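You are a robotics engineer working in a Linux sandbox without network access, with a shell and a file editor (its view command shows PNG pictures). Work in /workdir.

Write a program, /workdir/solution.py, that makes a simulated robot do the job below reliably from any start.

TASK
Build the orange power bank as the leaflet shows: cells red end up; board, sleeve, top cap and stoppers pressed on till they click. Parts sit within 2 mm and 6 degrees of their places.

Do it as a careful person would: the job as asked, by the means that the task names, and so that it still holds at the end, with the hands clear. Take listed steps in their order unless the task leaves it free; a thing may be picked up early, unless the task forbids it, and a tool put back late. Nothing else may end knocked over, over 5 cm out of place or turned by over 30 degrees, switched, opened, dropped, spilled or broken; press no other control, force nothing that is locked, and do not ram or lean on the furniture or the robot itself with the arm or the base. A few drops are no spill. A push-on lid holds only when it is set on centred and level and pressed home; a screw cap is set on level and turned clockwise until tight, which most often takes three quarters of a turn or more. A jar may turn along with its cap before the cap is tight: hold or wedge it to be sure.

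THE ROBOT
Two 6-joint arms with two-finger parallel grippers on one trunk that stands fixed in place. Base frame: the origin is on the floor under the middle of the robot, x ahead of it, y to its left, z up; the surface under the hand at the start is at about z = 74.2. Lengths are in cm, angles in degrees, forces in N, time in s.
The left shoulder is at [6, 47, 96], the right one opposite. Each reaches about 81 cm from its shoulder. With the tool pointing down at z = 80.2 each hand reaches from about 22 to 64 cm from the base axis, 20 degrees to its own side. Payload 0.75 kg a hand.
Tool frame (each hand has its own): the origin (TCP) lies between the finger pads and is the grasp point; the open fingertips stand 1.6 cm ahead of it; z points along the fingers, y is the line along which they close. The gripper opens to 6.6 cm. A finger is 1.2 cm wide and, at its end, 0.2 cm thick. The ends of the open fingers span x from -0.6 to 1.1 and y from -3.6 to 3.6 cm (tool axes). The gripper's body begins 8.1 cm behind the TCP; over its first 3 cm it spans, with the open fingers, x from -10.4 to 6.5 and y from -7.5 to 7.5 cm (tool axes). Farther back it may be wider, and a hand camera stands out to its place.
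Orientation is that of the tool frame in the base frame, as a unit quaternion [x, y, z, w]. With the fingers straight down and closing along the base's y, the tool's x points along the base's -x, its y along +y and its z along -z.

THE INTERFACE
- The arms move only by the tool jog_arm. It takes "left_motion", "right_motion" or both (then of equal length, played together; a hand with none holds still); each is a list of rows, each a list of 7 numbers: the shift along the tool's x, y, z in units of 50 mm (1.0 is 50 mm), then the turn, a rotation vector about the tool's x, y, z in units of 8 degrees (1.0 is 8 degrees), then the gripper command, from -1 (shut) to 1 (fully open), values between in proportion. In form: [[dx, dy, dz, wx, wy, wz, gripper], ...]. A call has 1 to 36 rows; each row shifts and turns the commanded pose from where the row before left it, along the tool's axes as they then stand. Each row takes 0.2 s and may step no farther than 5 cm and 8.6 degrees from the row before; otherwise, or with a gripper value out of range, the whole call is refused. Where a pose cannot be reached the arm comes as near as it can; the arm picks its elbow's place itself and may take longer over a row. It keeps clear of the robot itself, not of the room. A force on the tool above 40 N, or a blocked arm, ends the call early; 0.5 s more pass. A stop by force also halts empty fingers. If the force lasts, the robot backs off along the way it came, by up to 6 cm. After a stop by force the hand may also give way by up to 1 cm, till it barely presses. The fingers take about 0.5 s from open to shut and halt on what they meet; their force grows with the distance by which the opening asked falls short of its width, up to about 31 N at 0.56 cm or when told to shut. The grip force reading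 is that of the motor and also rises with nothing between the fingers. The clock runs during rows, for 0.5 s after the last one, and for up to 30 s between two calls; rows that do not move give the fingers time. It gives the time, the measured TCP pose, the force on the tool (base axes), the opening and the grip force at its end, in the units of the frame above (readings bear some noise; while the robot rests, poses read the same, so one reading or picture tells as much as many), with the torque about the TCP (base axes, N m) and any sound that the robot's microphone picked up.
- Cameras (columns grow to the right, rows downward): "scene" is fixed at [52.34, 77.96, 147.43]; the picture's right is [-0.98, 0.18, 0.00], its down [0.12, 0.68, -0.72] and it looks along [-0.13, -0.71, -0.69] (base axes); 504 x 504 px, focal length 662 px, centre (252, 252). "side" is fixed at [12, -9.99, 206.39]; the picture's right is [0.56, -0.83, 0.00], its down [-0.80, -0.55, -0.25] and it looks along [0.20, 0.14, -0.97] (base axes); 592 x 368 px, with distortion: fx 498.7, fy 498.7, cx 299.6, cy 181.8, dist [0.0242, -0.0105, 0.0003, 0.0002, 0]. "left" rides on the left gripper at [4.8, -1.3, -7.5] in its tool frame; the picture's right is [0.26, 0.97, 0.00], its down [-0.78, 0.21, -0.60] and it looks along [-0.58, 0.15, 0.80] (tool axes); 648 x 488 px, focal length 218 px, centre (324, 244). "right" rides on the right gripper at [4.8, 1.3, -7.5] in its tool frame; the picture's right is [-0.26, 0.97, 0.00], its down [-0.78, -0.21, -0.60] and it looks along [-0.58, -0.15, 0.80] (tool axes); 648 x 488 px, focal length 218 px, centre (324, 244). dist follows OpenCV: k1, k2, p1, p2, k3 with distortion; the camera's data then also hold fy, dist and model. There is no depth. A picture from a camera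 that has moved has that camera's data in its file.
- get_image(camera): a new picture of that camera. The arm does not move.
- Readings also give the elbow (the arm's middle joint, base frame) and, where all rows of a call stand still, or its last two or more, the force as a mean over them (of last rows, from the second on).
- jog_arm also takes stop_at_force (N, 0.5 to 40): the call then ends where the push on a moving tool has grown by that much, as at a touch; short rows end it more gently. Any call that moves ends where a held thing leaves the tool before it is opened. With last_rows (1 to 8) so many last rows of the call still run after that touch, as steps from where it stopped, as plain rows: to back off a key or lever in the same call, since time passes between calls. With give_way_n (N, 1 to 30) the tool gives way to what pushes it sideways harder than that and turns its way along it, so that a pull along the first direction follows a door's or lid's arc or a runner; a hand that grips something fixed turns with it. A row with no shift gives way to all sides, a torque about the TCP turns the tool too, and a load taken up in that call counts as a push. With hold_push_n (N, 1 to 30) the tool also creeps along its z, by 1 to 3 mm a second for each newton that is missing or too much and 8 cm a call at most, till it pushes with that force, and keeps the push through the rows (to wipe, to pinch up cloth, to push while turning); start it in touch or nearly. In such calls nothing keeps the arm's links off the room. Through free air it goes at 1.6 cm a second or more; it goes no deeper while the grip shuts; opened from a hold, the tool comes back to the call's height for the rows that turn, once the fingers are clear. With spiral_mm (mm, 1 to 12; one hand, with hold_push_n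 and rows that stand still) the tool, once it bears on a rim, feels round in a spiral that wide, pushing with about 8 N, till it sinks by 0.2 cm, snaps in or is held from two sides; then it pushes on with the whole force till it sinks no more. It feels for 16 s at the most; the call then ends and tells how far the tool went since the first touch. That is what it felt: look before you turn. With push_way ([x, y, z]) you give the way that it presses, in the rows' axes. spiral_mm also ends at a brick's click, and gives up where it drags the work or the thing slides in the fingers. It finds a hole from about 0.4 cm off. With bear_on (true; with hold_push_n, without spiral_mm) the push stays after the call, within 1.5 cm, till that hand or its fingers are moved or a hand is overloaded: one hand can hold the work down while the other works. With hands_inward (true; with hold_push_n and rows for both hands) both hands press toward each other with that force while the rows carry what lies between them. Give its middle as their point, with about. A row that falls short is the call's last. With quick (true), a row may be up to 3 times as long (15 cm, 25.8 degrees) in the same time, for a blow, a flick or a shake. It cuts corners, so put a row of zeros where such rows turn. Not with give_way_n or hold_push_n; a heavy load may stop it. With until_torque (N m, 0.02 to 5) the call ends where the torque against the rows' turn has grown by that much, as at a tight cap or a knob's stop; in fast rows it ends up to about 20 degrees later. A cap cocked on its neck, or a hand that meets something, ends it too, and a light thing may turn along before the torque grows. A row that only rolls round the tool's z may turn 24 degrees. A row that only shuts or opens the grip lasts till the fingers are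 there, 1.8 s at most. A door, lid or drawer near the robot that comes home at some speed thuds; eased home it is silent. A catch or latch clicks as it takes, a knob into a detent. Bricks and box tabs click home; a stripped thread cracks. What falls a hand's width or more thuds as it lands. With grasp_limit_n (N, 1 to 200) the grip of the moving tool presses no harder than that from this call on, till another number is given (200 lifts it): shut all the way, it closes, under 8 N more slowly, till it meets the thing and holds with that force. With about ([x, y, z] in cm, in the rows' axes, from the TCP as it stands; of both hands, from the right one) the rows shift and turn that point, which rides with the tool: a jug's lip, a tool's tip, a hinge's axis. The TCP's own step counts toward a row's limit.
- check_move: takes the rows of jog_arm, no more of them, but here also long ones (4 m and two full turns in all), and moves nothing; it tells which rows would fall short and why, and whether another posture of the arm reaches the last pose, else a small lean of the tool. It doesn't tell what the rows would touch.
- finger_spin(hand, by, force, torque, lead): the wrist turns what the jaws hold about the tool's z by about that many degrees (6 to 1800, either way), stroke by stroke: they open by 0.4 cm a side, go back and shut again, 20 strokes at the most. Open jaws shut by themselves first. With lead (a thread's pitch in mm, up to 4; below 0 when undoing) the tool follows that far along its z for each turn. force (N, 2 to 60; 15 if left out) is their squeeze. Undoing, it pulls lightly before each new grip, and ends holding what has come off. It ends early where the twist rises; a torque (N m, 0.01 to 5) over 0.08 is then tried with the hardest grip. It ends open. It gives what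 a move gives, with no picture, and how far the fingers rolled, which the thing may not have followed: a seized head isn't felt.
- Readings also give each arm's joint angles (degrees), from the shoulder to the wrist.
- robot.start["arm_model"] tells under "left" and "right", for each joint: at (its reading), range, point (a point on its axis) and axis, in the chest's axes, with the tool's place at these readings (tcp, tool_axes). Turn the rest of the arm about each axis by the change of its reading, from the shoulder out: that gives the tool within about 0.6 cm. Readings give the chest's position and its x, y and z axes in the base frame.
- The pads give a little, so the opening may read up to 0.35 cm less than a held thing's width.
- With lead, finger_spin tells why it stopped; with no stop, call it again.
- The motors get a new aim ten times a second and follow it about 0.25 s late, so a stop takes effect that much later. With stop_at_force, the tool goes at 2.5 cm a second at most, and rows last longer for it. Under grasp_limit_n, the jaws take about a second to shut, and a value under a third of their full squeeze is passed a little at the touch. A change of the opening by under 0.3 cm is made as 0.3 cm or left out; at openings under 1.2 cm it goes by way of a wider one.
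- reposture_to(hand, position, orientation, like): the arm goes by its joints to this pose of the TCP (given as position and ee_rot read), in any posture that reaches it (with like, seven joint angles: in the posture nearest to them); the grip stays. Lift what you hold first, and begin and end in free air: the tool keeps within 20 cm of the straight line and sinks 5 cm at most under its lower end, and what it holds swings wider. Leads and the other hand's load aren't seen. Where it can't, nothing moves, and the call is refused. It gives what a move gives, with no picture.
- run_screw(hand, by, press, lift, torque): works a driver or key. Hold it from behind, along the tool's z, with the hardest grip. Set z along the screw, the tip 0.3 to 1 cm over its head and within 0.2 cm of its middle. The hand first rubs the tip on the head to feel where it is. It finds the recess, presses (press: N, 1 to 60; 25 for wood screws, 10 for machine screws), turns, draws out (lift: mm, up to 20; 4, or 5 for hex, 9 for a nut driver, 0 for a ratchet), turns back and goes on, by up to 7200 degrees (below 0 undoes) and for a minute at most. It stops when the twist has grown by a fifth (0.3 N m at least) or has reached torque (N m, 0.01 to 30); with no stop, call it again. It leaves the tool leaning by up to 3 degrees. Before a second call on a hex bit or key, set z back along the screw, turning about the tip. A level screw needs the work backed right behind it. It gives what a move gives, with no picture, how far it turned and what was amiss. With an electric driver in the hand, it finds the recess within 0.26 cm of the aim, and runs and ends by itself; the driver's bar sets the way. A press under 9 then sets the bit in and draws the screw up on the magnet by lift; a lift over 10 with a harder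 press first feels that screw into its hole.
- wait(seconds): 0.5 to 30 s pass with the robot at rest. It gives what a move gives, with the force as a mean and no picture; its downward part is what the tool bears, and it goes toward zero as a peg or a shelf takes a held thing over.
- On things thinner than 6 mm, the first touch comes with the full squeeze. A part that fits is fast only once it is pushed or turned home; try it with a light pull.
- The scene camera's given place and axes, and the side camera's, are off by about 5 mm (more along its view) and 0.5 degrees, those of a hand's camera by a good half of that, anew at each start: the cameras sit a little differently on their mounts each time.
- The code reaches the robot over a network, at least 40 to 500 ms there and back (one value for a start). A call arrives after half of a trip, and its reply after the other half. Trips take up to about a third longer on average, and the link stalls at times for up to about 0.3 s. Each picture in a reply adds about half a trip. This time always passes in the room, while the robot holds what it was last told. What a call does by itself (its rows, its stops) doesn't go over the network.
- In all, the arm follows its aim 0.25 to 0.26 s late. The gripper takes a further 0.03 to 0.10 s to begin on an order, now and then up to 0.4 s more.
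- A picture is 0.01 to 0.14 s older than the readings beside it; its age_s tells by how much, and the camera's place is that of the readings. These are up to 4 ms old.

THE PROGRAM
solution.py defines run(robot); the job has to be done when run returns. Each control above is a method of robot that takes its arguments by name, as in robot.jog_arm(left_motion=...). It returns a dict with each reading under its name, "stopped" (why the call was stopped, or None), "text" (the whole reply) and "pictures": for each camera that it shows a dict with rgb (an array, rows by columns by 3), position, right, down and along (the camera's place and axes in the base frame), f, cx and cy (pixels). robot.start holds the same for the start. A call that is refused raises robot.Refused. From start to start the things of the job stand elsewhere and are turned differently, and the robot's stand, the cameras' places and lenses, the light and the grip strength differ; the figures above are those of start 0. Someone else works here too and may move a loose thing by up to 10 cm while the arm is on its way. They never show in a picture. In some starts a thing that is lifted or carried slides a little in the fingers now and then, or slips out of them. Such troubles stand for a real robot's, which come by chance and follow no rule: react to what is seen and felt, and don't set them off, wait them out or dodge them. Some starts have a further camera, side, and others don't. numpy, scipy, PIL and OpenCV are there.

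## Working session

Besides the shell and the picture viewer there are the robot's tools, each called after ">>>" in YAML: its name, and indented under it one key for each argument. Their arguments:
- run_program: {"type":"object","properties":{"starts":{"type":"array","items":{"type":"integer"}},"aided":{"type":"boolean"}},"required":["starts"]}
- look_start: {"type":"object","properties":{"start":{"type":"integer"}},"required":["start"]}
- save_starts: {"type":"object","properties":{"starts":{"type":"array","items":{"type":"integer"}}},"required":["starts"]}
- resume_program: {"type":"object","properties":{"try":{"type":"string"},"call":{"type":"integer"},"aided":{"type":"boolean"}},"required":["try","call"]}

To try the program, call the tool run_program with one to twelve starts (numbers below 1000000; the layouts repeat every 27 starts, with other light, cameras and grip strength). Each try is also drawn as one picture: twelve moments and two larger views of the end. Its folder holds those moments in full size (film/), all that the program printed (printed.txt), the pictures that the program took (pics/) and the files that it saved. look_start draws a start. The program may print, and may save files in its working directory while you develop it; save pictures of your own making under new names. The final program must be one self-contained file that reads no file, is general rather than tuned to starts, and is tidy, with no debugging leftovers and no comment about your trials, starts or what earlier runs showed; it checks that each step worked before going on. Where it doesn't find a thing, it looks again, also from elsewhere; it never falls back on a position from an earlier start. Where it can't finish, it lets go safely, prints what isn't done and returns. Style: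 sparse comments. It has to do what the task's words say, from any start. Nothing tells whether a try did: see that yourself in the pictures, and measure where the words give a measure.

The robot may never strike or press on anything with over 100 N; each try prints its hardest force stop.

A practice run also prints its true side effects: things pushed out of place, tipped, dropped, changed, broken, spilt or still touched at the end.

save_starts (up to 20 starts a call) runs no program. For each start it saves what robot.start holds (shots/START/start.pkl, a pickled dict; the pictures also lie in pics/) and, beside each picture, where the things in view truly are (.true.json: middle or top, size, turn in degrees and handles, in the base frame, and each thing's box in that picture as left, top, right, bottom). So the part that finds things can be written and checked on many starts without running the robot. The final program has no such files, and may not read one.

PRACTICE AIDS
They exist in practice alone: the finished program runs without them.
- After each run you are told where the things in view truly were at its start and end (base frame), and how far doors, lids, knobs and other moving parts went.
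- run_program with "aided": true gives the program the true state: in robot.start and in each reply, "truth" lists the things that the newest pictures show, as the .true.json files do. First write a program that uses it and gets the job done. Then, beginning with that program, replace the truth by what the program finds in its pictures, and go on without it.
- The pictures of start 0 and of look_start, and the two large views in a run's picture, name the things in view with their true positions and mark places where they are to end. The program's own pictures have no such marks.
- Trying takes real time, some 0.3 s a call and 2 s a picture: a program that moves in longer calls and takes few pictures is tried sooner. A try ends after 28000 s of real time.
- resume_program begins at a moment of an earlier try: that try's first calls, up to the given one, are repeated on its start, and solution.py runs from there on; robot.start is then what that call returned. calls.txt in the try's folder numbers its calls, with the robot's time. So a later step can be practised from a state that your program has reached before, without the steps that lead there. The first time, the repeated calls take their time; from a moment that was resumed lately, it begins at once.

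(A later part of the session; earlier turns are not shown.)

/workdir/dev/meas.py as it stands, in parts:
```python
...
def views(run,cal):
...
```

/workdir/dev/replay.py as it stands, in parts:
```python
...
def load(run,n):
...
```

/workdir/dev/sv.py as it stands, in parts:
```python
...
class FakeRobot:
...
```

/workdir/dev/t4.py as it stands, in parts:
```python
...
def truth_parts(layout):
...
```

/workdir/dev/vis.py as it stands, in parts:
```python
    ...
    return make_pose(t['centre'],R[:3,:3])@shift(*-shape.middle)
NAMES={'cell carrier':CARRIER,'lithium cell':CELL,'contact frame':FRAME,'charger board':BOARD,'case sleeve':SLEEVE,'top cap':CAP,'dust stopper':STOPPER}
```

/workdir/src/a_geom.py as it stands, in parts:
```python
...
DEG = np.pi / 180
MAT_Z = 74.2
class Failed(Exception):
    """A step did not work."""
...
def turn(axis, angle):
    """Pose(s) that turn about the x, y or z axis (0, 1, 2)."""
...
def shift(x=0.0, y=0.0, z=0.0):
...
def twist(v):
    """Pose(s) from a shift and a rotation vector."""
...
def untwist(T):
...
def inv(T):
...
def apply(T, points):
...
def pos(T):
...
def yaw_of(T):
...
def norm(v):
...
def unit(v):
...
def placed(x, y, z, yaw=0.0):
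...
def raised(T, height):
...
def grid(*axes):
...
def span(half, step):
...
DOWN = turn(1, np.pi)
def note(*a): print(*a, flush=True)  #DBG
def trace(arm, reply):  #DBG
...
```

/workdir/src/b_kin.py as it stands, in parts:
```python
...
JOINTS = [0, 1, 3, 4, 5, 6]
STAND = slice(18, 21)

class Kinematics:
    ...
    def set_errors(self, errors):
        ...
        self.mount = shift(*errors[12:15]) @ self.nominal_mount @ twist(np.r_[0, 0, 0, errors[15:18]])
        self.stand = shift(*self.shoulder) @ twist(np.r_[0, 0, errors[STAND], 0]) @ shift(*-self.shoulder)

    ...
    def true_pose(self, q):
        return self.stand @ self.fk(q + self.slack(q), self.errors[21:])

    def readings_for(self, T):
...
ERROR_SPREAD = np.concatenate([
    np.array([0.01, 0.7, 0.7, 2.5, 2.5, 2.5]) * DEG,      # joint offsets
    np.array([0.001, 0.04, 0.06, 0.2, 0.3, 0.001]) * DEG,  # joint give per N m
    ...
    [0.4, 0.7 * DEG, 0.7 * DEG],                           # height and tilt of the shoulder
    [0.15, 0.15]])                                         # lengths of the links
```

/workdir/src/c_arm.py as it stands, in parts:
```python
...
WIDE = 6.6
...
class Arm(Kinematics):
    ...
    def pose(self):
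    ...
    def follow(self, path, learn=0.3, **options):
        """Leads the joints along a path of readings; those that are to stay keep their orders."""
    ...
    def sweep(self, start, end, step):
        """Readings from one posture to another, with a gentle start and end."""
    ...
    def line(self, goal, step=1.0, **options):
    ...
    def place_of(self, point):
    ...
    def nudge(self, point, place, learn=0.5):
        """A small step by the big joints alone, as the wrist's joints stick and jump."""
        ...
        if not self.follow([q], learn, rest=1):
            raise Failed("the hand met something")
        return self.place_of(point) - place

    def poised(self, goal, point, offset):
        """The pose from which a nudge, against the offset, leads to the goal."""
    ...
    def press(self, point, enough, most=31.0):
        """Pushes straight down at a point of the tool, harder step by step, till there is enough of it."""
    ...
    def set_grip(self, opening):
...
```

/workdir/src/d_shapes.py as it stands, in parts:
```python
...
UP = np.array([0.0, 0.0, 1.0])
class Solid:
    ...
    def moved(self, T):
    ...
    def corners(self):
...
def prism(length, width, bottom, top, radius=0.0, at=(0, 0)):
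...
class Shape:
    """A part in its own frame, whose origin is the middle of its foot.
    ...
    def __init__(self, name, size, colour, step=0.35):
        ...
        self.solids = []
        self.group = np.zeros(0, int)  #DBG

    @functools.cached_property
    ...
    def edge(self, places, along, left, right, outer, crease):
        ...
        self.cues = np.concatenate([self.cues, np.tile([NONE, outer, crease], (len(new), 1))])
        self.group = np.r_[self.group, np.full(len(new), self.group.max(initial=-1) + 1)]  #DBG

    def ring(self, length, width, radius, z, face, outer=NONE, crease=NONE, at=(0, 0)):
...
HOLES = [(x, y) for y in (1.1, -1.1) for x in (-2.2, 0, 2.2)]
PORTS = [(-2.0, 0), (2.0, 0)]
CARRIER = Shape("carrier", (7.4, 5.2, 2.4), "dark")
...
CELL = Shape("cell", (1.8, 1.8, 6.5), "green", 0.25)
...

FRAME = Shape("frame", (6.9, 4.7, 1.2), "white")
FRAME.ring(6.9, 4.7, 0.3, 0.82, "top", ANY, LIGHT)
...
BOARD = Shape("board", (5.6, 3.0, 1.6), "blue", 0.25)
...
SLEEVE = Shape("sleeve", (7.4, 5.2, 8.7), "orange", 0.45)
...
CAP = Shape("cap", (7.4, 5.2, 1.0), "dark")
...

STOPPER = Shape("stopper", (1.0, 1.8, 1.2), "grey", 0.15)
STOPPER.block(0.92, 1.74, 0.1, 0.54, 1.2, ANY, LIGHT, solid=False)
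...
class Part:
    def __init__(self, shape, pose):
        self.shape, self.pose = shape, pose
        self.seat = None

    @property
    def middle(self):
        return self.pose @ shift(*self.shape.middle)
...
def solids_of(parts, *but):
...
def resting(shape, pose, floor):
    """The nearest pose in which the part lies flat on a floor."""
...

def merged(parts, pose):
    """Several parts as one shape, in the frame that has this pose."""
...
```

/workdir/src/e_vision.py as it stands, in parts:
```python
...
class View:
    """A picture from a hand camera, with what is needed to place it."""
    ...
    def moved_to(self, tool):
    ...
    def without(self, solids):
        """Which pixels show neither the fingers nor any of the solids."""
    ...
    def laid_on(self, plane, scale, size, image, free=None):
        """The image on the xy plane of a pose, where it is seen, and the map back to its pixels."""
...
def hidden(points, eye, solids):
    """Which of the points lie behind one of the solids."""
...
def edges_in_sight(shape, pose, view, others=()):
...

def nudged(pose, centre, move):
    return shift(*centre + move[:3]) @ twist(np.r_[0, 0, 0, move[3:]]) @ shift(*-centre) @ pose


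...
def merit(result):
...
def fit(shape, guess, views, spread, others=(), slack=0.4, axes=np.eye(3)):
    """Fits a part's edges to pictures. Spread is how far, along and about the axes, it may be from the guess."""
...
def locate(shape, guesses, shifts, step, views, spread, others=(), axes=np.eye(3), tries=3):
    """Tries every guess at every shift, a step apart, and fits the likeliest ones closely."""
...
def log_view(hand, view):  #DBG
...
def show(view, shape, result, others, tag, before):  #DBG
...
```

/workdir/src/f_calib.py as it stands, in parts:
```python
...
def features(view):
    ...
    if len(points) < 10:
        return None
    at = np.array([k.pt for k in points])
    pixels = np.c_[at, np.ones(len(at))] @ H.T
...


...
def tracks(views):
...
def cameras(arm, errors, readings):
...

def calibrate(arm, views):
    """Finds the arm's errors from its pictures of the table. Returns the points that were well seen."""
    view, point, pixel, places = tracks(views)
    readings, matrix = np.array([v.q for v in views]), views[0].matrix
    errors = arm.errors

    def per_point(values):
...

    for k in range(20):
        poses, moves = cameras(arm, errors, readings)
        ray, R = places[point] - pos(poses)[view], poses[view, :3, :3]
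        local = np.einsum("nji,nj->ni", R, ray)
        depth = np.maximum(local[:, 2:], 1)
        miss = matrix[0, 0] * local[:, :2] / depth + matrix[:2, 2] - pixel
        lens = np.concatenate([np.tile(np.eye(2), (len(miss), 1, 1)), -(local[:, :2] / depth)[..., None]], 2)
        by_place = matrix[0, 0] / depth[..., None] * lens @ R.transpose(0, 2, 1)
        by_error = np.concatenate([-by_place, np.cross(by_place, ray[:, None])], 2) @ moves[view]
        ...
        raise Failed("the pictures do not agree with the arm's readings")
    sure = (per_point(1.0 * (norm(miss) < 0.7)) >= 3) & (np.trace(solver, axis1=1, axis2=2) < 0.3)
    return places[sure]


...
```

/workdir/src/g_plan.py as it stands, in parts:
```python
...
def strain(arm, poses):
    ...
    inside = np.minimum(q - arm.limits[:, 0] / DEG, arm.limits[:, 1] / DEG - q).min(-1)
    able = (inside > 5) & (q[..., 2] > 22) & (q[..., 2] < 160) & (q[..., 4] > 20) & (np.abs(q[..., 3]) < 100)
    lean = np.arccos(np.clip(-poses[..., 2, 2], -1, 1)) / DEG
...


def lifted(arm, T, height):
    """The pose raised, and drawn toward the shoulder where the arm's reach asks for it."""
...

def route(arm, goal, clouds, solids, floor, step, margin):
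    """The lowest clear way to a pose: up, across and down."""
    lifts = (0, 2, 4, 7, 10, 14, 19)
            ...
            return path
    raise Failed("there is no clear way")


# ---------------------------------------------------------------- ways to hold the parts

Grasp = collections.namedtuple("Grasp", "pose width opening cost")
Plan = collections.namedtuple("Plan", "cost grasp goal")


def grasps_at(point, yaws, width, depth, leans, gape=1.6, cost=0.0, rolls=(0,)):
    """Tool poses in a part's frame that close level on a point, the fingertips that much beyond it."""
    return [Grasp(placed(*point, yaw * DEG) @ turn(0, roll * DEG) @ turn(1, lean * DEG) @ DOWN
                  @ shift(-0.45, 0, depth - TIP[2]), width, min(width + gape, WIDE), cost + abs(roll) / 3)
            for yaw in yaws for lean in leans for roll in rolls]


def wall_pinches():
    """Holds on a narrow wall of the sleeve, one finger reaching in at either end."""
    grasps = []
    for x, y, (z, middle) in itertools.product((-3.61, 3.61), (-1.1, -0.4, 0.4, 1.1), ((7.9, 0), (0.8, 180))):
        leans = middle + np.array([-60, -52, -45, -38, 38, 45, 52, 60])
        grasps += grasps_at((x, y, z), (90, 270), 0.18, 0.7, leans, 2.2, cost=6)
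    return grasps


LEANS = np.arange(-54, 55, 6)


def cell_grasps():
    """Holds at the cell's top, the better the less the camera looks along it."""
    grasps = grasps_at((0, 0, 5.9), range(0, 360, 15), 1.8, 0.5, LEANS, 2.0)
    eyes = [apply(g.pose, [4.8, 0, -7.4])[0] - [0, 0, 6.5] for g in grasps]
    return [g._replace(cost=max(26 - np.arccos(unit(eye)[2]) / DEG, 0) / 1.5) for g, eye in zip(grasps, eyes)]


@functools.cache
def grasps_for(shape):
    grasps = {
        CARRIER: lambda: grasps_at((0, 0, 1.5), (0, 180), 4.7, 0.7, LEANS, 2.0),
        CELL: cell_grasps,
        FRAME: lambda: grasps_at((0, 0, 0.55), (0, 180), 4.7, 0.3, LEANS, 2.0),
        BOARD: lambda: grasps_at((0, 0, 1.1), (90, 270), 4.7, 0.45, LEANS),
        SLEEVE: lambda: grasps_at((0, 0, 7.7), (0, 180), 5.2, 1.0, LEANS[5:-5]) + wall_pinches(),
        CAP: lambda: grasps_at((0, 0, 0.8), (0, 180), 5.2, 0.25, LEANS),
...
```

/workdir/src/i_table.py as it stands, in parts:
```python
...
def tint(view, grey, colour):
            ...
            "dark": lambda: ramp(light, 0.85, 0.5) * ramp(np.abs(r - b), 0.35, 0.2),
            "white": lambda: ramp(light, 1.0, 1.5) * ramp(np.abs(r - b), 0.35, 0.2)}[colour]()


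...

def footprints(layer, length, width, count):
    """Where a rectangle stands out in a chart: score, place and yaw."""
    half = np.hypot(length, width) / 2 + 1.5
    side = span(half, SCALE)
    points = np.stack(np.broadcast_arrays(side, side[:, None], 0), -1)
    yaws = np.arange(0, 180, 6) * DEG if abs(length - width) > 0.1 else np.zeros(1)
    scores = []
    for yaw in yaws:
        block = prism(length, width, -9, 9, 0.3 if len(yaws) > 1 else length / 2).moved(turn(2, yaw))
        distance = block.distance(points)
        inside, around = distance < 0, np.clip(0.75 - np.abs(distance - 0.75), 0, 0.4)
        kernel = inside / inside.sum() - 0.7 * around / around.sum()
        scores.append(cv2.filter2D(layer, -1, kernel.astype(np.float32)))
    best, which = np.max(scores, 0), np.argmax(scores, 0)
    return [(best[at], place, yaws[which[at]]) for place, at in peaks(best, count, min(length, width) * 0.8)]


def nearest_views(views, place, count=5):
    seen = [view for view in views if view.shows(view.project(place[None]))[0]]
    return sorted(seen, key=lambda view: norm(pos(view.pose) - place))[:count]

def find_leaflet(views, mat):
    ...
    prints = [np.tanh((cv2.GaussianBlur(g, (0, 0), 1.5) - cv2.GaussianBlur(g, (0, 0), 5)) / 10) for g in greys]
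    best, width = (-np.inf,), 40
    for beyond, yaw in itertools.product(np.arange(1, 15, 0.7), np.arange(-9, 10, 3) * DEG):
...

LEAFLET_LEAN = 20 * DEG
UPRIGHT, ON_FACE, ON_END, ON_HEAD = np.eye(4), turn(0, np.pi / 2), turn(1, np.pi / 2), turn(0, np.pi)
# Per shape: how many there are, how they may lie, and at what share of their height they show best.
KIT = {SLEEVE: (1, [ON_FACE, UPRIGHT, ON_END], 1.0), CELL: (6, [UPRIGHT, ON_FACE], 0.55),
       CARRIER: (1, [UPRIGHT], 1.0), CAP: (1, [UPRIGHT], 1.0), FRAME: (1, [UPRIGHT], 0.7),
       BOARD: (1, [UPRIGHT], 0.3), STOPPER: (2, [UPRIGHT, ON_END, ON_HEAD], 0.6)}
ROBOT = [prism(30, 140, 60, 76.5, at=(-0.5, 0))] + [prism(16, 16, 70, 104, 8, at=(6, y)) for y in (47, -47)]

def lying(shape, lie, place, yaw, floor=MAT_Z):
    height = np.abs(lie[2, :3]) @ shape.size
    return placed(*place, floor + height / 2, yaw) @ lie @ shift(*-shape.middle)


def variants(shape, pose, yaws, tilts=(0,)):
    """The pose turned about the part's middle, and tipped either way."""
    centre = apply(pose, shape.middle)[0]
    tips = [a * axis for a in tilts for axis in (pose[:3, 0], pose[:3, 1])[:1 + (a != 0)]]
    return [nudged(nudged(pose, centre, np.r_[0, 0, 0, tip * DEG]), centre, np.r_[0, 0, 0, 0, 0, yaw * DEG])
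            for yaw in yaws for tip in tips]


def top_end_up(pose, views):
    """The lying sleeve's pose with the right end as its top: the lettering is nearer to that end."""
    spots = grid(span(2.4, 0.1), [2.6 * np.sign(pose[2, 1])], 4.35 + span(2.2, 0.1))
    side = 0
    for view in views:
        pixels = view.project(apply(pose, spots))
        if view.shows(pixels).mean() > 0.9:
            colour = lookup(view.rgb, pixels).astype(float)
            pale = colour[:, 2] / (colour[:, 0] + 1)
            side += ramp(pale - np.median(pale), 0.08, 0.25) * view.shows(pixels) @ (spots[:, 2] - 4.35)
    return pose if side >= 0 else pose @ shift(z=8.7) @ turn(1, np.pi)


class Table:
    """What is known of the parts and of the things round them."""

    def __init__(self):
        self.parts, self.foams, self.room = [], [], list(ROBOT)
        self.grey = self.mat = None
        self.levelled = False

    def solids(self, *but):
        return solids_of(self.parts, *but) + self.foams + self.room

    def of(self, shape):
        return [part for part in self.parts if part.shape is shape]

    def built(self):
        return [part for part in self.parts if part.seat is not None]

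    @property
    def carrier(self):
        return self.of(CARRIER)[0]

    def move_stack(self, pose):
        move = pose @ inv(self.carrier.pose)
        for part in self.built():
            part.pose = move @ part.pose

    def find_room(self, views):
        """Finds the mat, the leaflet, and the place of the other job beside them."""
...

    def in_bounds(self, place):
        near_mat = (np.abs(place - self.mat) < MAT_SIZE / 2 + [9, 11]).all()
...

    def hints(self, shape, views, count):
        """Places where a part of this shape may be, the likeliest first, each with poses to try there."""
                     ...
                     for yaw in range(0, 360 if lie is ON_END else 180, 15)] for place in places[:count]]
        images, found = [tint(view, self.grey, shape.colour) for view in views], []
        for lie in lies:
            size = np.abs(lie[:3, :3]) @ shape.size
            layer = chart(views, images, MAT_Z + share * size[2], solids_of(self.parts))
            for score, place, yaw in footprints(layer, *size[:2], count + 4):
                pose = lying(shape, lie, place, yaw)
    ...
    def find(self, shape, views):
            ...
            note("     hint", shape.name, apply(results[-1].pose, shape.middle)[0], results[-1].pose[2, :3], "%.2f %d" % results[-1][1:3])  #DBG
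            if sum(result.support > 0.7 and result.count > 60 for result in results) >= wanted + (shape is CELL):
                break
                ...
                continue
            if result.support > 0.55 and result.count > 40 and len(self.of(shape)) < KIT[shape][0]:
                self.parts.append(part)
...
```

```bash
cd /workdir; cp -r src src_v1; python3 - <<'EOF'
s=open('src/g_plan.py').read()
s=s[:s.index("# ---------------------------------------------------------------- ways to hold the parts")]
s=s.replace("(q[..., 4] > 20)","(q[..., 4] > 15)")
s=s.replace('''def lifted(arm, T, height):''','''def viewpoints(arm, place, distance, count, clouds, solids):
    """Poses that look at a place from different sides, from about that distance."""
    yaw, roll, lean, far = grid(np.arange(0, 360, 30) * DEG, span(0.5, 0.25), span(0.5, 0.25), (0, 4, 9, 16)).T
    poses = placed(*place, yaw) @ turn(0, roll) @ turn(1, lean) @ DOWN @ shift(z=-distance - far)
    costs = strain(arm, poses) / 2 + far
    poses, costs = poses[np.isfinite(costs)], costs[np.isfinite(costs)]
    eyes = pos(poses @ arm.mount)
    costs[clearance(poses, clouds, solids, MAT_Z) < 1.5] = np.inf
    costs += [6 * hidden(place[None], eye, [solid for solid in solids if 0.5 < solid.distance(place) < 8])[0]
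              for eye in eyes]
    chosen = []
    while len(chosen) < count and np.isfinite(costs).any():
        chosen.append(costs.argmin())
        costs += 10 * np.exp(-(norm(unit(eyes - place) - unit(eyes[chosen[-1]] - place)) / 0.5) ** 2)
    return poses[sorted(chosen, key=lambda k: arm.readings_for(poses[k])[5])]


def lifted(arm, T, height):''')
s+='''# ---------------------------------------------------------------- ways to hold the parts

# A pose of the tool in the part's frame. Only with a firm grasp is a part built in.
GRASP = np.dtype([("pose", float, (4, 4)), ("width", float), ("opening", float), ("cost", float),
                  ("firm", bool), ("skew", float)])
Plan = collections.namedtuple("Plan", "cost grasp goal")
LEANS, ALL_ROUND = np.arange(-54, 55, 6), np.arange(-174, 181, 6)


def pinches(frames, leans, width, depths, gape=1.6, cost=0.0, firm=True):
    """Grasps that close along the y of a frame, from either side, the fingertips that deep beyond its origin."""
    frames = np.reshape(frames, (-1, 4, 4))
    index, flip, lean, depth = grid(range(len(frames)), (0, np.pi), np.array(leans) * DEG, depths).T
    grasps = np.zeros(len(index), GRASP).view(np.recarray)
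    grasps.pose = frames[index.astype(int)] @ turn(1, lean) @ turn(2, flip) @ DOWN @ shift(-0.45, 0, depth - TIP[2])
    grasps.width, grasps.opening, grasps.firm = width, min(width + gape, WIDE), firm
    grasps.cost = cost + 20 * (depths[0] - depth)
    return grasps


def cell_grasps():
    """At the top, the better the less the camera looks along the cell, and at the middle."""
    yaws = np.arange(0, 180, 15) * DEG
    top = pinches(placed(0, 0, 5.9, yaws), ALL_ROUND, 1.8, [0.5], 2.0)
    eyes = unit(apply(top.pose, [4.8, 0, -7.4])[:, 0] - 6.5 * UP)
    top.cost = np.maximum(26 - np.arccos(eyes[:, 2]) / DEG, 0) / 1.5
    return [top, pinches(placed(0, 0, 3.25, yaws), ALL_ROUND, 1.8, [0.5], 2.0, 1.0, False)]


def sleeve_grasps():
    """Across it, and on a narrow wall with one finger reaching in at either end."""
    x, y = grid((-3.61, 3.61), (-1.6, -1.1, -0.4, 0.4, 1.1, 1.6)).T
    leans = np.array([-58, -52, -45, -38, 38, 45, 52, 58])
    return [pinches(shift(z=7.7), span(24, 6), 5.2, [1.0]),
            pinches(shift([-2.7, 2.7], 0, 7.7), ALL_ROUND, 5.2, [1.0], cost=1.0, firm=False),
            pinches(placed(x, y, 7.9, np.pi / 2), leans, 0.18, [0.7], 2.2, 2.0, False),
            pinches(placed(x, y, 0.8, np.pi / 2), leans + 180, 0.18, [0.7], 2.2, 2.0, False)]


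@functools.cache
def grasps_for(shape):
    across = turn(2, np.pi / 2)
    return np.concatenate({
        CARRIER: lambda: [pinches(shift([-1.5, 0, 1.5], 0, 1.5), LEANS, 4.7, [0.7], 2.0)],
        CELL: cell_grasps,
        FRAME: lambda: [pinches(shift(z=0.55), LEANS, 4.7, [0.3, 0.1], 2.0),
                        pinches(shift([-2, 2], 0, 0.55), LEANS, 4.7, [0.3, 0.1], 2.0, 1.0, False)],
        BOARD: lambda: [pinches(shift(z=1.1) @ across, LEANS, 4.7, [0.45]),
                        pinches(shift([-2, 2], 0, 1.1), LEANS, 1.45, [0.45], cost=1.0, firm=False)],
        SLEEVE: sleeve_grasps,
        CAP: lambda: [pinches(shift(z=0.8), LEANS, 5.2, [0.24, 0.1, -0.1]),
                      pinches(shift([-2, 0, 2], 0, 0.7), LEANS, 5.2, [0.3], cost=0.5, firm=False)],
        STOPPER: lambda: [pinches(shift(z=0.9), ALL_ROUND, 1.8, [0.3, 0.15, 0, -0.12]),
                          pinches(shift(z=0.9) @ across, ALL_ROUND, 1.0, [0.3, 0.15, 0]),
                          pinches(shift(z=0.6) @ turn(0, np.pi / 2), ALL_ROUND, 1.2, [0.3, 0.15], cost=1.0, firm=False)],
    }[shape]()).view(np.recarray)


def grasps_from_above(part, firm):
    """The grasps that suit the way the part lies. If they need not be firm, also some turned a little askew."""
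    grasps = grasps_for(part.shape)
    up = part.pose[2, :3]
    axes = up @ grasps.pose[:, :3, :3]
    grasps = grasps[(axes[:, 2] < -0.45) & (np.abs(axes[:, 1]) < 0.55) & (grasps.firm >= firm)]
    if firm or part.shape is CELL and up[2] > 0.7:
        return grasps
    skews = np.array([0, -10, 10, -20, 20, -30, 30])
    skews, grasps = np.tile(skews, len(grasps)), np.repeat(grasps, len(skews))
    tips = shift(*apply(grasps.pose, TIP)[:, 0].T)
    grasps.pose = tips @ twist(np.outer(skews * DEG, np.r_[0, 0, 0, up])) @ inv(tips) @ grasps.pose
    grasps.opening = np.minimum(grasps.opening + np.abs(skews) / 25, WIDE)
    grasps.cost += np.abs(skews) / 4 + 3 * (skews != 0)
    grasps.skew = skews * DEG
    return grasps


def crowding(room):
    return np.where(room > 0.04, 0.8 / (np.abs(room) + 0.1), np.inf)


def foot(part):
    return min(solid.corners[:, 2].min() for solid in part.solids)


def plan_move(arm, part, goals, solids, firm, release=(0.0,), goal_costs=0.0):
    """The best grasp for taking the part to one of the goals. It may be let go at these heights above it."""
    grasps = grasps_from_above(part, firm)
    picks = part.pose @ grasps.pose
    costs = (strain(arm, picks) + strain(arm, picks @ shift(z=-BACK_OFF)) + strain(arm, raised(picks, 2.5))) / 3
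    costs += grasps.cost
    upright = goals[:, 2, 2] > 0.7
    best = Plan(np.inf, None, None)
    for i in np.argsort(costs):
        grasp, cost = grasps[i], costs[i]
        if cost + np.min(goal_costs) + 1 >= best.cost:
            break
        way, clouds = picks[i] @ shift(z=[0, -1, -2.5, -BACK_OFF]), hand_clouds(grasp.opening)
        if clearance(way, clouds, part.solids, foot(part) - 0.25).min() < 0.2:
            continue
        cost += crowding(clearance(way, clouds, solids).min())
        if cost >= best.cost:
            continue
        places = goals @ grasp.pose
        totals = cost + goal_costs + (strain(arm, places) + strain(arm, raised(places, 3))) / 2
        if grasp.skew:
            totals[norm(goals[:, 2, :3] - part.pose[2, :3]) > 0.5] = np.inf
        clouds = hand_clouds(grasp.width + 0.6) + hand_clouds(grasp.width - 0.2)[:1]
        for k in np.argsort(totals)[:12]:
            if totals[k] + 0.3 >= best.cost:
                break
            if firm or clearance(places[k][None], clouds, [], MAT_Z - 0.25)[0] > 0.2:
                rooms = clearance(shift(z=release) @ places[k], clouds, solids)
                total = totals[k] + np.min(crowding(rooms) + np.array(release))
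                if total < best.cost:
                    best = Plan(total, grasp, k)
    return best


def prospects(arm, shape, poses):
    """How hard it will be for the arm to take a part on from each of these poses, which all lie alike."""
    holds = grasps_for(shape).pose
    picks = poses[0] @ holds
    steep = np.minimum(-holds[:, 2, 2], -picks[:, 2, 2]) - 3 * np.abs(picks[:, 2, 1])
    holds = holds[steep > steep.max() - 0.004]
    return np.minimum(strain(arm, poses[:, None] @ holds).min(1), 25) + 25 * (1 - steep.max())
'''
s=s.replace("    upright = goals[:, 2, 2] > 0.7\n","")
open('src/g_plan.py','w').write(s)

s=open('src/b_kin.py').read()
s=s.replace("self.stand = shift(*self.shoulder) @ twist(np.r_[0, 0, errors[STAND], 0]) @ shift(*-self.shoulder)","self.stand = shift(*self.shoulder) @ twist(np.r_[errors[23:], errors[STAND], 0]) @ shift(*-self.shoulder)")
s=s.replace("self.errors[21:])","self.errors[LINKS])").replace("STAND = slice(18, 21)","STAND, LINKS = slice(18, 21), slice(21, 23)")
s=s.replace("np.array([0.01, 0.7, 0.7, 2.5, 2.5, 2.5])","np.array([0.7, 0.7, 0.7, 2.5, 2.5, 2.5])")
s=s.replace("    [0.15, 0.15]])                                         # lengths of the links","    [0.15, 0.15],                                          # lengths of the links\n    [0.4, 0.4]])                                           # place of the shoulder")
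open('src/b_kin.py','w').write(s)

s=open('src/f_calib.py').read()
s=s.replace('''def calibrate(arm, views):
    """Finds the arm's errors from its pictures of the table. Returns the points that were well seen."""
    view, point, pixel, places = tracks(views)
    readings, matrix = np.array([v.q for v in views]), views[0].matrix
    errors = arm.errors
''','''def calibrate(arm, views, known=()):
    """Finds the arm's errors from its pictures of the table, so that they also agree with known pictures."""
    view, point, pixel, places = tracks([*views, *known])
    lenses = np.array([v.matrix for v in [*views, *known]])[view]
    readings, errors = np.array([v.q for v in views]), arm.errors
''')
s=s.replace('''        poses, moves = cameras(arm, errors, readings)
        ray, R''','''        poses, moves = cameras(arm, errors, readings)
        poses = np.array([*poses, *(v.pose for v in known)])
        moves = np.pad(moves, [(0, len(known)), (0, 0), (0, 0)])
        ray, R''')
s=s.replace("miss = matrix[0, 0] * local[:, :2] / depth + matrix[:2, 2] - pixel","miss = lenses[:, 0, :1] * local[:, :2] / depth + lenses[:, :2, 2] - pixel")
s=s.replace("by_place = matrix[0, 0] / depth[..., None] * lens","by_place = lenses[:, :1, :1] / depth[..., None] * lens")
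s=s.replace('''    sure = (per_point(1.0 * (norm(miss) < 0.7)) >= 3) & (np.trace(solver, axis1=1, axis2=2) < 0.3)
    return places[sure]
''','')
open('src/f_calib.py','w').write(s)

s=open('src/i_table.py').read()
a=s.index("def footprints(");b=s.index("def nearest_views")
s=s[:a]+'''def footprints(layer, colours, length, width, count):
    """Where a rectangle stands out in a chart of its tint, or by its outline in one of colours: score, place, yaw."""
    slope = cv2.Sobel(colours, -1, 1, 0) + 1j * cv2.Sobel(colours, -1, 0, 1)
    lines = np.sum(slope ** 2, -1) / (np.sum(np.abs(slope) ** 2, -1) + 80 ** 2)
    side = span(np.hypot(length, width) / 2 + 1.5, SCALE)
    points = np.stack(np.broadcast_arrays(side, side[:, None], 0), -1)
    yaws = np.arange(0, 180, 6) * DEG if abs(length - width) > 0.1 else np.zeros(1)
    scores = []
    for yaw in yaws:
        distance = prism(length, width, -9, 9, 0.3 if len(yaws) > 1 else length / 2).moved(turn(2, yaw)).distance(points)
        inside, around = distance < 0, np.clip(0.75 - np.abs(distance - 0.75), 0, 0.4)
        rim = np.exp(-(distance / 0.2) ** 2)
        rim = rim / rim.sum() * ((np.gradient(distance, axis=1) + 1j * np.gradient(distance, axis=0)) / SCALE) ** 2
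        pairs = ((layer, inside / inside.sum() - 0.7 * around / around.sum()), (lines.real, rim.real), (lines.imag, rim.imag))
        scores.append(sum(cv2.filter2D(np.float32(image), -1, np.float32(kernel)) for image, kernel in pairs))
    best, which = np.max(scores, 0), np.argmax(scores, 0)
    return [(best[at], place, yaws[which[at]]) for place, at in peaks(best, count, min(length, width) * 0.8)]


'''+s[b:]
s=s.replace("""            layer = chart(views, images, MAT_Z + share * size[2], solids_of(self.parts))
            for score, place, yaw in footprints(layer, *size[:2], count + 4):""","""            charts = chart(views, images, MAT_Z + share * size[2], solids_of(self.parts))
            for score, place, yaw in footprints(charts[..., 3], charts[..., :3], *size[:2], count + 8):""")
s=s.replace("images, found = [tint(view, self.grey, shape.colour) for view in views], []","images, found = [np.dstack([view.rgb, tint(view, self.grey, shape.colour)]).astype(np.float32) for view in views], []")
s=s.replace("result.support > 0.55 and result.count > 40","result.support > 0.45 and result.count > 40")
s=s.replace("if sum(result.support > 0.7 and result.count > 60 for result in results) >= wanted + (shape is CELL):","if sum(result.support > (0.72 if shape is STOPPER else 0.6) for result in results) >= wanted + (shape is CELL):")
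open('src/i_table.py','w').write(s)
EOF
rm dev/sv_*.npy; time python3 dev/d4.py 2>&1 | cut -c1-400
```

```text
27 left (array([0.23, 0.63]), 195)
27 13 mat [41.  17.9] leaflet [71.11 17.8  86.67] t [ 0.69 10.54  4.66  2.48] off [ 0.42 -0.1   0.04] foams 4 [('board', array([-0.09,  0.07,  0.03]), 10, 8)]
    sl.93 ce.80 ce.78 ce.79 ce.80 ce.73 ce.82 ce.01 ce.17 ce.15 ce.01 ce.15 ce.17 ca.89 ca.91 fr.74 bo.76 st.84 st.77
29 left (array([0.27, 0.85]), 267)
29 13 mat [44.9 22.1] leaflet [75.75 10.17 86.67] t [ 0.61 10.89  4.94  2.67] off [-0.45 -0.79  0.02] foams 4 [('cell', array([ 0.36, -0.03,  0.18]), 178, 0)]
    sl.92 ce.67 ce.85 ce.28 ce.79 ce.79 ce.81 ce.22 ce.24 ce.65 ce.22 ce.22 ce.23 ca.89 ca.83 fr.65 bo.81 st.86 st.83
31 left (array([0.23, 0.76]), 197)
31 13 mat [41.45 18.95] leaflet [74.56 14.51 86.67] t [ 0.63 10.97  4.68  7.22] off [0.77 1.27 0.05] foams 4 [('stopper', array([ 0.33,  1.38, -0.  ]), 87, 87)]
    sl.92 ce.68 ce.74 ce.70 ce.75 ce.72 ce.68 ce.01 ce.00 ce.02 ce.00 ce.00 ce.01 ca.91 ca.72 fr.66 bo.81 st.53 st.82 st.43 st.50 st.51 st.46 st.35 st.32
33 left (array([0.28, 0.9 ]), 265)
33 13 mat [44.9  18.05] leaflet [76.01 15.17 86.67] t [ 0.52 11.11  4.91  2.62] off [-0.55  0.05  0.04] foams 4 []
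    sl.89 ce.64 ce.76 ce.68 ce.72 ce.09 ce.14 ce.58 ce.22 ce.20 ce.70 ce.20 ce.54 ca.87 ca.80 fr.76 bo.77 st.75 st.73
34 left (array([0.26, 0.76]), 196)
34 13 mat [40.4 18.2] leaflet [69.85  6.27 86.67] t [ 0.65 11.56  5.    8.74] off [-0.13  0.05  0.04] foams 4 [('stopper', array([0.18, 0.07, 0.08]), 86, 11)]
    sl.92 ce.81 ce.69 ce.79 ce.79 ce.71 ce.10 ce.10 ce.14 ce.74 ce.17 ce.13 ce.28 ca.32 ca.91 ca.91 fr.75 bo.83 st.68 st.80 st.52 st.53 st.36 st.51 st.54 st.34
36 left (array([0.33, 1.01]), 237)
36 13 mat [39.8  18.05] leaflet [68.07 12.41 86.67] t [ 0.61 10.53  4.97  4.3 ] off [-0.72 -0.02  0.04] foams 4 []
    sl.89 ce.71 ce.79 ce.80 ce.71 ce.76 ce.71 ce.75 ca.30 ca.85 ca.91 fr.86 bo.82 st.51 st.83 st.54 st.80
40 left (array([0.22, 0.65]), 242)
40 13 mat [40.1  17.75] leaflet [68.7  23.42 86.67] t [ 0.59 10.98  6.98  2.78] off [-0.43 -0.4   0.04] foams 4 []
    sl.88 ce.69 ce.75 ce.79 ce.73 ce.63 ce.16 ce.19 ce.30 ce.00 ce.00 ce.00 ce.12 ca.91 ca.77 ce.21 ce.00 ce.30 ce.70 ce.62 fr.71 bo.71 st.86 st.83
42 left (array([0.22, 0.58]), 297)
42 13 mat [36.8  22.25] leaflet [64.69 23.34 86.67] t [ 0.69 11.09  4.87  2.49] off [-0.61 -0.77  0.02] foams 4 [('cell', array([-6.72, -1.93, -2.32]), 89, 0)]
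    sl.89 ce.71 ce.79 ce.69 ce.65 ce.77 ce.54 ce.24 ce.62 ce.31 ce.31 ce.18 ce.22 ca.87 ca.77 fr.71 bo.82 st.84 st.80
48 left (array([0.25, 0.67]), 283)
48 13 mat [40.7 17.9] leaflet [73.41 14.75 86.67] t [ 0.63 11.05  5.07  6.89] off [0.09 0.59 0.04] foams 4 [('cell', array([-0.9 , -8.28,  0.  ]), 0, 0), ('stopper', array([ 0.65,  0.38, -0.08]), 173, 4), ('stopper', array([0.32, 1.39, 0.03]), 11, 87)]
    sl.89 ce.65 ce.61 ce.74 ce.68 ce.70 ce.20 ce.41 ce.26 ce.13 ce.46 ce.10 ce.00 ca.87 ca.73 fr.66 bo.76 st.62 st.68 st.36 st.26 st.48 st.44 st.28 st.39
49 left (array([0.28, 0.79]), 241)
49 13 mat [50.6  18.05] leaflet [75.89 23.92 86.67] t [ 0.59 11.17  4.9   8.68] off [-0.07  1.09  0.02] foams 4 []
    sl.89 ce.70 ce.76 ce.70 ce.69 ce.70 ce.21 ce.18 ce.21 ce.27 ce.27 ce.70 ce.12 ca.85 ca.75 fr.75 bo.77 st.72 st.74 st.41 st.23 st.63 st.48 st.50 st.45
real	4m23.907s
user	4m17.689s
sys	0m3.334s
```

```bash
cd /workdir; python3 - <<'EOF'
s=open('src/i_table.py').read()
a=s.index("def footprints(");b=s.index("def nearest_views")
s=s[:a]+'''def footprints(layer, length, width, count):
    """Where a rectangle stands out in a chart, of a tint by its area, of colours by its outline: score, place, yaw."""
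    side = span(np.hypot(length, width) / 2 + 1.5, SCALE)
    points = np.stack(np.broadcast_arrays(side, side[:, None], 0), -1)
    yaws = np.arange(0, 180, 6) * DEG if abs(length - width) > 0.1 else np.zeros(1)
    block = prism(length, width, -9, 9, 0.3 if len(yaws) > 1 else length / 2)
    distances = np.float32([block.moved(turn(2, yaw)).distance(points) for yaw in yaws])
    if layer.ndim == 2:
        areas = [(np.float32(d < 0), np.clip(0.75 - np.abs(d - 0.75), 0, 0.4)) for d in distances]
        scores = [cv2.filter2D(layer, -1, inside / inside.sum() - 0.7 * around / around.sum()) for inside, around in areas]
    else:
        lines = edge_field(layer, 80)
        rims = [edge_field(np.tanh(d / 0.15)[..., None], 2) for d in distances]
        scores = [sum(cv2.filter2D(line, -1, kernel) for line, kernel in zip(lines, rim)) / np.hypot(*rim).sum()
                  for rim in rims]
    best, which = np.max(scores, 0), np.argmax(scores, 0)
    return [(best[at], place, yaws[which[at]]) for place, at in peaks(best, count, min(length, width) * 0.8)]


'''+s[b:]
s=s.replace('''def footprints(''','''def edge_field(image, faint):
    """The way in which the edges run, as the cosine and sine of twice their angle; short where they are faint."""
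    x, y = (cv2.Sobel(image, -1, k, 1 - k).reshape(image.shape) for k in (1, 0))
    return np.sum([x * x - y * y, 2 * x * y], -1) / (np.sum(x * x + y * y, -1) + faint ** 2)


def footprints(''')
s=s.replace("""            charts = chart(views, images, MAT_Z + share * size[2], solids_of(self.parts))
            for score, place, yaw in footprints(charts[..., 3], charts[..., :3], *size[:2], count + 8):""","""            layer = chart(views, images, MAT_Z + share * size[2], solids_of(self.parts))
            for score, place, yaw in footprints(layer, *size[:2], count + 8):""")
s=s.replace("images, found = [np.dstack([view.rgb, tint(view, self.grey, shape.colour)]).astype(np.float32) for view in views], []","images = [np.float32(view.rgb) if shape is FRAME else tint(view, self.grey, shape.colour) for view in views]\n        found = []")
s=s.replace(""",
            "white": lambda: ramp(light, 1.0, 1.5) * ramp(np.abs(r - b), 0.35, 0.2)}""","}")
open('src/i_table.py','w').write(s)
EOF
(python3 dev/d4.py 27 29 31 33 34 > v/a.txt & python3 dev/d4.py 36 40 42 48 49 > v/b.txt; wait); grep -h "mat\|frame" v/a.txt v/b.txt | cut -c1-300
```

```text
27 13 mat [41.  17.9] leaflet [71.11 17.8  86.67] t [0.57 6.34 3.61 2.38] off [ 0.43 -0.1   0.04] foams 4 [('board', array([-0.09,  0.07,  0.03]), 10, 8)]
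     hint frame [50.79 -1.82 74.76] [0. 0. 1.] 0.74 928
29 13 mat [44.9 22.1] leaflet [75.75 10.17 86.67] t [0.59 5.99 3.42 2.45] off [-0.46 -0.82  0.02] foams 4 [('cell', array([ 0.38, -0.03,  0.18]), 178, 0)]
     hint frame [33.32 26.98 74.82] [0.01 0.01 1.  ] 0.65 1066
31 13 mat [41.45 18.95] leaflet [74.56 14.51 86.67] t [0.56 5.9  3.39 7.06] off [0.77 1.27 0.05] foams 4 [('stopper', array([0.33, 1.38, 0.  ]), 86, 87)]
     hint frame [36.17 -3.71 74.88] [0.01 0.   1.  ] 0.66 1015
33 13 mat [44.9  18.05] leaflet [76.01 15.17 86.67] t [0.54 6.08 3.61 2.53] off [-0.55  0.04  0.04] foams 4 []
     hint frame [41.87  1.83 74.77] [0. 0. 1.] 0.76 916
34 13 mat [40.4 18.2] leaflet [69.85  6.27 86.67] t [0.61 6.5  3.52 7.68] off [-0.13  0.06  0.04] foams 4 [('stopper', array([0.18, 0.07, 0.08]), 86, 11)]
     hint frame [42.37 18.39 74.78] [0. 0. 1.] 0.75 988
36 13 mat [39.8  18.05] leaflet [68.07 12.41 86.67] t [0.57 6.55 3.49 3.99] off [-0.72 -0.02  0.04] foams 4 []
     hint frame [51.15  7.26 74.78] [-0.  0.  1.] 0.86 1003
40 13 mat [40.1  17.75] leaflet [68.7  23.42 86.67] t [0.58 6.31 3.46 2.43] off [-0.44 -0.39  0.04] foams 4 []
     hint frame [41.44 -0.54 74.78] [0.01 0.   1.  ] 0.71 941
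42 13 mat [36.8  22.25] leaflet [64.69 23.34 86.67] t [0.54 5.54 3.32 2.25] off [-0.63 -0.72  0.04] foams 4 []
     hint frame [19.84 -1.13 74.79] [ 0. -0.  1.] 0.71 1030
48 13 mat [40.7 17.9] leaflet [73.41 14.75 86.67] t [0.51 5.82 3.48 6.34] off [0.1  0.63 0.04] foams 4 [('stopper', array([ 0.65,  0.38, -0.1 ]), 173, 4), ('stopper', array([0.41, 1.36, 0.01]), 12, 89)]
     hint frame [37.81 -2.63 74.85] [-0.01  0.01  1.  ] 0.66 1047
49 13 mat [50.6  18.05] leaflet [75.89 23.92 86.67] t [0.56 6.18 3.43 7.88] off [-0.07  1.09  0.03] foams 4 []
     hint frame [60.6  -3.36 74.83] [0.   0.01 1.  ] 0.75 1019
```

```bash
cd /workdir; cat > src/h_hand.py <<'EOF'
from g_plan import *  #DEV


# ---------------------------------------------------------------- handling

# Postures that show the whole mat, and that bend every joint enough to calibrate the arm.
SURVEY = np.array([
    [25, 14, 107, 18, 73, 4], [26, -2, 135, 32, 57, -7], [-4, -1, 133, 24, 48, -42], [37, 33, 78, -21, 84, -62],
    [34, 22, 100, -28, 77, -86], [27, 21, 102, -33, 47, -143], [53, 38, 68, -25, 64, -99], [49, 55, 40, -32, 85, -53],
    [56, 48, 53, 19, 89, 16], [45, 52, 46, 25, 76, 91], [43, 38, 69, -1, 41, 133], [47, 31, 82, 19, 45, 118],
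    [27, 14, 112, 29, 41, 75], [3, 2, 119, 9, 38, 134]]) * DEG


class Hand(Arm):
    """An arm that looks, and that keeps itself and what it holds clear of the things on the table."""

    def __init__(self, robot, side, table):
        super().__init__(robot, side)
        self.table = table
        self.held = self.hold = self.grasp = self.view = None

    def look(self):
        self.view = View(self, self.robot.get_image(camera=self.side)["pictures"][self.side])
        if self.held:
            self.held.pose = self.pose @ self.hold
        log_view(self, self.view)  #DBG
        return self.view

    def clouds(self):
        clouds = hand_clouds(max(self.grip, self.opening))
        if self.held:
            clouds.append((apply(self.hold, self.held.shape.surface), 0.0))
        return clouds

    def travel(self, goal, margin=1.2):
        """Goes to a pose; on long ways with more room, and with an empty hand above the cells' height."""
        ways = [(MAT_Z, margin)]
        if norm(gap(self.pose, goal)[:2]) > 7:
            ways.insert(0, (MAT_Z, 1.9) if self.held else (MAT_Z + 6.5, 1.2))
        for floor, room in ways:
            path = route(self, goal, self.clouds(), self.table.solids(self.held), floor, 2.5 if self.held else 4, room)
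            if path is not None:
                if not self.follow(path, rest=1):
                    raise Failed("the arm was stopped on its way")
                return
        raise Failed("there is no clear way")

    def park(self):
        self.travel(shift(22, 35 * np.sign(self.shoulder[1]), 110) @ DOWN)

    def survey(self, lift):
        """Pictures of the whole table, with the shoulder lifted by that angle."""
        postures = SURVEY - lift * np.eye(6)[1]
        self.grip = WIDE
        self.travel(self.true_pose(postures[0]))
        views = [self.look()]
        for q in postures[1:]:
            if not self.follow(self.sweep(self.q, q, 4), rest=1):
                raise Failed("the arm was stopped on its way")
            views.append(self.look())
        return views

    def look_round(self, place, distance, count):
        views = []
        for pose in viewpoints(self, place, distance, count, self.clouds(), self.table.solids(self.held)):
            self.travel(pose)
            views.append(self.look())
            if self.held:
                self.view.free = self.view.without(self.held.solids)
        return views

    def close_in(self, goal, point, way, tolerance=0.1):
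        """Covers the last centimetre to a pose along a way, correcting as it goes."""
        place = apply(goal, point)[0]
        if not self.line(self.poised(goal, point, -way)):
            raise Failed("the hand met something")
        self.nudge(point, place - 0.5 * way)
        for _ in range(3):
            miss = self.nudge(point, place)
            if norm(miss) < tolerance:
                break
        return miss

    def sink(self, depth):
        """Goes straight down, that far or till it is held up."""
        goal = raised(self.pose, -depth)
        for _ in range(3):
            before = pos(self.pose)[2]
            if self.line(goal, 0.45, learn=0, stop_at_force=14) or before - pos(self.pose)[2] < 0.3:
                break
            if pos(self.pose)[2] < pos(goal)[2] + 0.3 or self.held and not self.pinching():
                break

    def see(self, part):
        """Corrects a loose part's pose by a close picture."""
        view, others = self.look(), self.table.solids(part)
        upright_cell = part.shape is CELL and part.pose[2, 2] > 0.7
        spread = [0.6, 0.6, 0.04, 0.01, 0.01, 0.01 if upright_cell else 0.2]
        result = fit(part.shape, part.pose, [view], spread, others, 0.5)
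        if result.support < 0.62:
            guesses = variants(part.shape, part.pose, [0] if upright_cell else span(20, 5))
            shifts = grid(span(1.4, 0.1), span(1.4, 0.1), [0])
            result = max(result, locate(part.shape, guesses, shifts, 0.1, [view], spread, others), key=merit)
        show(view, part.shape, result, others, "see", part.pose)  #DBG
        if result.support < 0.45 or result.count < 20:
            raise Failed(f"the {part.shape.name} is not where it was")
        part.pose = result.pose

    def pinching(self):
        """Whether the fingers stand as far apart as the grasp is wide."""
        return -0.45 < self.opening - self.grasp.width < 0.25 + 4 * abs(self.grasp.skew)

    def see_held(self):
        """Finds how the part sits in the fingers. Tells whether it was seen there."""
        view, part = self.look(), self.held
        if not self.pinching():
            return False
        others, axes = self.table.solids(part), view.tool[:3, :3]
        spread = [0.25, 0.06, 0.15, 0.02, 0.1, 0.02]
        result = fit(part.shape, part.pose, [view], spread, others, 0.15, axes)
        if result.support < 0.68:
            pivot = apply(view.tool, TIP - [0, 0, 0.5])[0]
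            guesses = [nudged(part.pose, pivot, np.r_[0, 0, 0, axes[:, 1] * lean * DEG]) for lean in span(28, 4)]
            shifts = grid(span(0.6, 0.1), span(0.1, 0.1), span(1.0, 0.1)) @ axes.T
            slipped = locate(part.shape, guesses, shifts, 0.1, [view], spread, others, axes)
            if merit(slipped) > merit(result) + 2:
                result = slipped
        show(view, part.shape, result, others, "held", part.pose)  #DBG
        if result.support < 0.45:
            return False
        part.pose, self.hold = result.pose, inv(view.tool) @ result.pose
        return True

    def pick(self, part, grasp):
        self.grip = grasp.opening
        for _ in range(2):
            before = part.pose
            self.travel(part.pose @ grasp.pose @ shift(z=-BACK_OFF))
            self.see(part)
            if norm(gap(before @ grasp.pose, part.pose @ grasp.pose)[:3]) < 0.5:
                break
        goal = part.pose @ grasp.pose
        miss = self.close_in(goal, TIP, goal[:3, 2])
        seen = untwist(inv(self.pose) @ goal)
        self.set_grip(0)
        self.grasp = grasp
        note("  grip", miss, seen[3:] / DEG, self.opening, self.grip_force)  #DBG
        if not self.pinching():
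            self.set_grip(grasp.opening)
            self.line(self.pose @ shift(z=-BACK_OFF))
            raise Failed(f"the fingers missed the {part.shape.name}")
        # The fingers centre the part and turn it square.
        self.held, self.hold = part, twist(seen * [1, 0, 1, 0, 1, 0]) @ inv(grasp.pose)
        if not self.line(raised(self.pose, 2.5)) or not (self.pinching() if grasp.skew else self.see_held()):
            raise Failed(f"the {part.shape.name} did not come up with the hand")

    def release(self, gape):
        """Opens the fingers a little and backs away."""
        part, self.held = self.held, None
        part.pose = self.pose @ self.hold
        self.set_grip(max(self.opening, self.grasp.width) + gape)
        self.line(self.pose @ shift(z=-2.0))
        self.grip = WIDE if self.grasp.width > 0.5 else self.grip
        self.line(self.pose @ shift(z=1.5 - BACK_OFF))

    def put_down(self, goal):
        part = self.held
        self.travel(raised(goal, 2.0) @ inv(self.hold))
        if not self.grasp.skew:
            self.see_held()
        point = pos(self.hold @ shift(*part.shape.middle))
        self.close_in(raised(goal, 0.25) @ inv(self.hold), point, -UP, 0.25)
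        self.nudge(point, self.place_of(point) - (pos(self.pose @ self.hold)[2] - pos(goal)[2] + 0.1) * UP, learn=0)
        self.release(1.8)
        part.pose = resting(part.shape, part.pose, MAT_Z)
        self.see(part)
EOF
python3 - <<'EOF'
s=open('src/g_plan.py').read()
s=s.replace('''    """The lowest clear way to a pose: up, across and down."""''','''    """The lowest clear way to a pose, if there is one: up, across and down."""''').replace('''    raise Failed("there is no clear way")\n''','''    return None\n''')
open('src/g_plan.py','w').write(s)

s=open('src/d_shapes.py').read()
s=s.replace("""        self.seat = None

""","""        self.seat = None
        self.clicked = self.checked = False

""")
a=s.index("def merged(")
s=s[:a]+'''def lying(shape, lie, place, yaw, floor=MAT_Z):
    height = np.abs(lie[2, :3]) @ shape.size
    return placed(*place, floor + height / 2, yaw) @ lie @ shift(*-shape.middle)


def nudged(pose, centre, move):
    return shift(*centre + move[:3]) @ twist(np.r_[0, 0, 0, move[3:]]) @ shift(*-centre) @ pose


def variants(shape, pose, yaws, tilts=(0,)):
    """The pose turned about the part's middle, and tipped either way, by these degrees."""
    centre = apply(pose, shape.middle)[0]
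    tips = [a * axis for a in tilts for axis in (pose[:3, 0], pose[:3, 1])[:1 + (a != 0)]]
    return [nudged(nudged(pose, centre, np.r_[0, 0, 0, tip * DEG]), centre, np.r_[0, 0, 0, 0, 0, yaw * DEG])
            for yaw in yaws for tip in tips]


def merged(parts):
    """Parts that are built in as one shape, in the carrier's frame."""
    whole = Shape("stack", (7.4, 5.2, 7.0), None)
    for part in parts:
        samples = part.shape.samples @ part.seat[:3, :3].T
        samples[:, 0] += pos(part.seat)
        whole.samples = np.concatenate([whole.samples, samples])
        whole.cues = np.concatenate([whole.cues, part.shape.cues])
        whole.solids += [solid.moved(part.seat) for solid in part.shape.solids]
    return whole
'''
s=s.replace("        self.group = np.zeros(0, int)  #DBG\n","").replace("        self.group = np.r_[self.group, np.full(len(new), self.group.max(initial=-1) + 1)]  #DBG\n","")
s=s.replace('FRAME = Shape("frame", (6.9, 4.7, 1.2), "white")','FRAME = Shape("frame", (6.9, 4.7, 1.2), None)').replace('(1.0, 1.8, 1.2), "grey", 0.15)','(1.0, 1.8, 1.2), None, 0.15)')
open('src/d_shapes.py','w').write(s)

s=open('src/e_vision.py').read()
a=s.index("def nudged(");b=s.index("Fit = ")
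s=s[:a]+s[b:]
open('src/e_vision.py','w').write(s)

s=open('src/i_table.py').read()
a=s.index("def lying(");b=s.index("def top_end_up")
s=s[:a]+s[b:]
a=s.index("    best, width = (-np.inf,), 40");b=s.index("LEAFLET_LEAN = ")
s=s[:a]+'''
    def sharpness(foot):
        plane = foot @ shift(y=-18) @ turn(1, np.pi / 2) @ turn(2, np.pi / 2)
        flats = np.array([flat * seen for flat, seen, _ in
                          (view.laid_on(plane, 0.4, (90, 45), image) for view, image in zip(views, prints))])
        return np.sum(flats.sum(0) ** 2 - (flats ** 2).sum(0))

    beyond, yaw = grid(np.arange(1, 15, 0.7), span(9, 3) * DEG).T
    feet = placed(mat[0] + MAT_SIZE[0] / 2 + beyond, mat[1], MAT_Z, yaw) @ turn(1, LEAFLET_LEAN)
    return prism(4, MAT_SIZE[1] + 4, 0, 28, at=(2, 0)).moved(max(feet, key=sharpness))


'''+s[b:]
a=s.index("class Table:");b=s.index("    def find_room(")
s=s[:a]+'''class Table:
    """What is known of the parts and of the things round them."""

    def __init__(self):
        self.parts, self.foams, self.room = [], [], list(ROBOT)
        self.grey = self.mat = self.stack = None
        self.levelled = False
        self.ruled_out = []

    def solids(self, *but):
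        return solids_of(self.parts, *but) + self.foams + self.room

    def of(self, shape):
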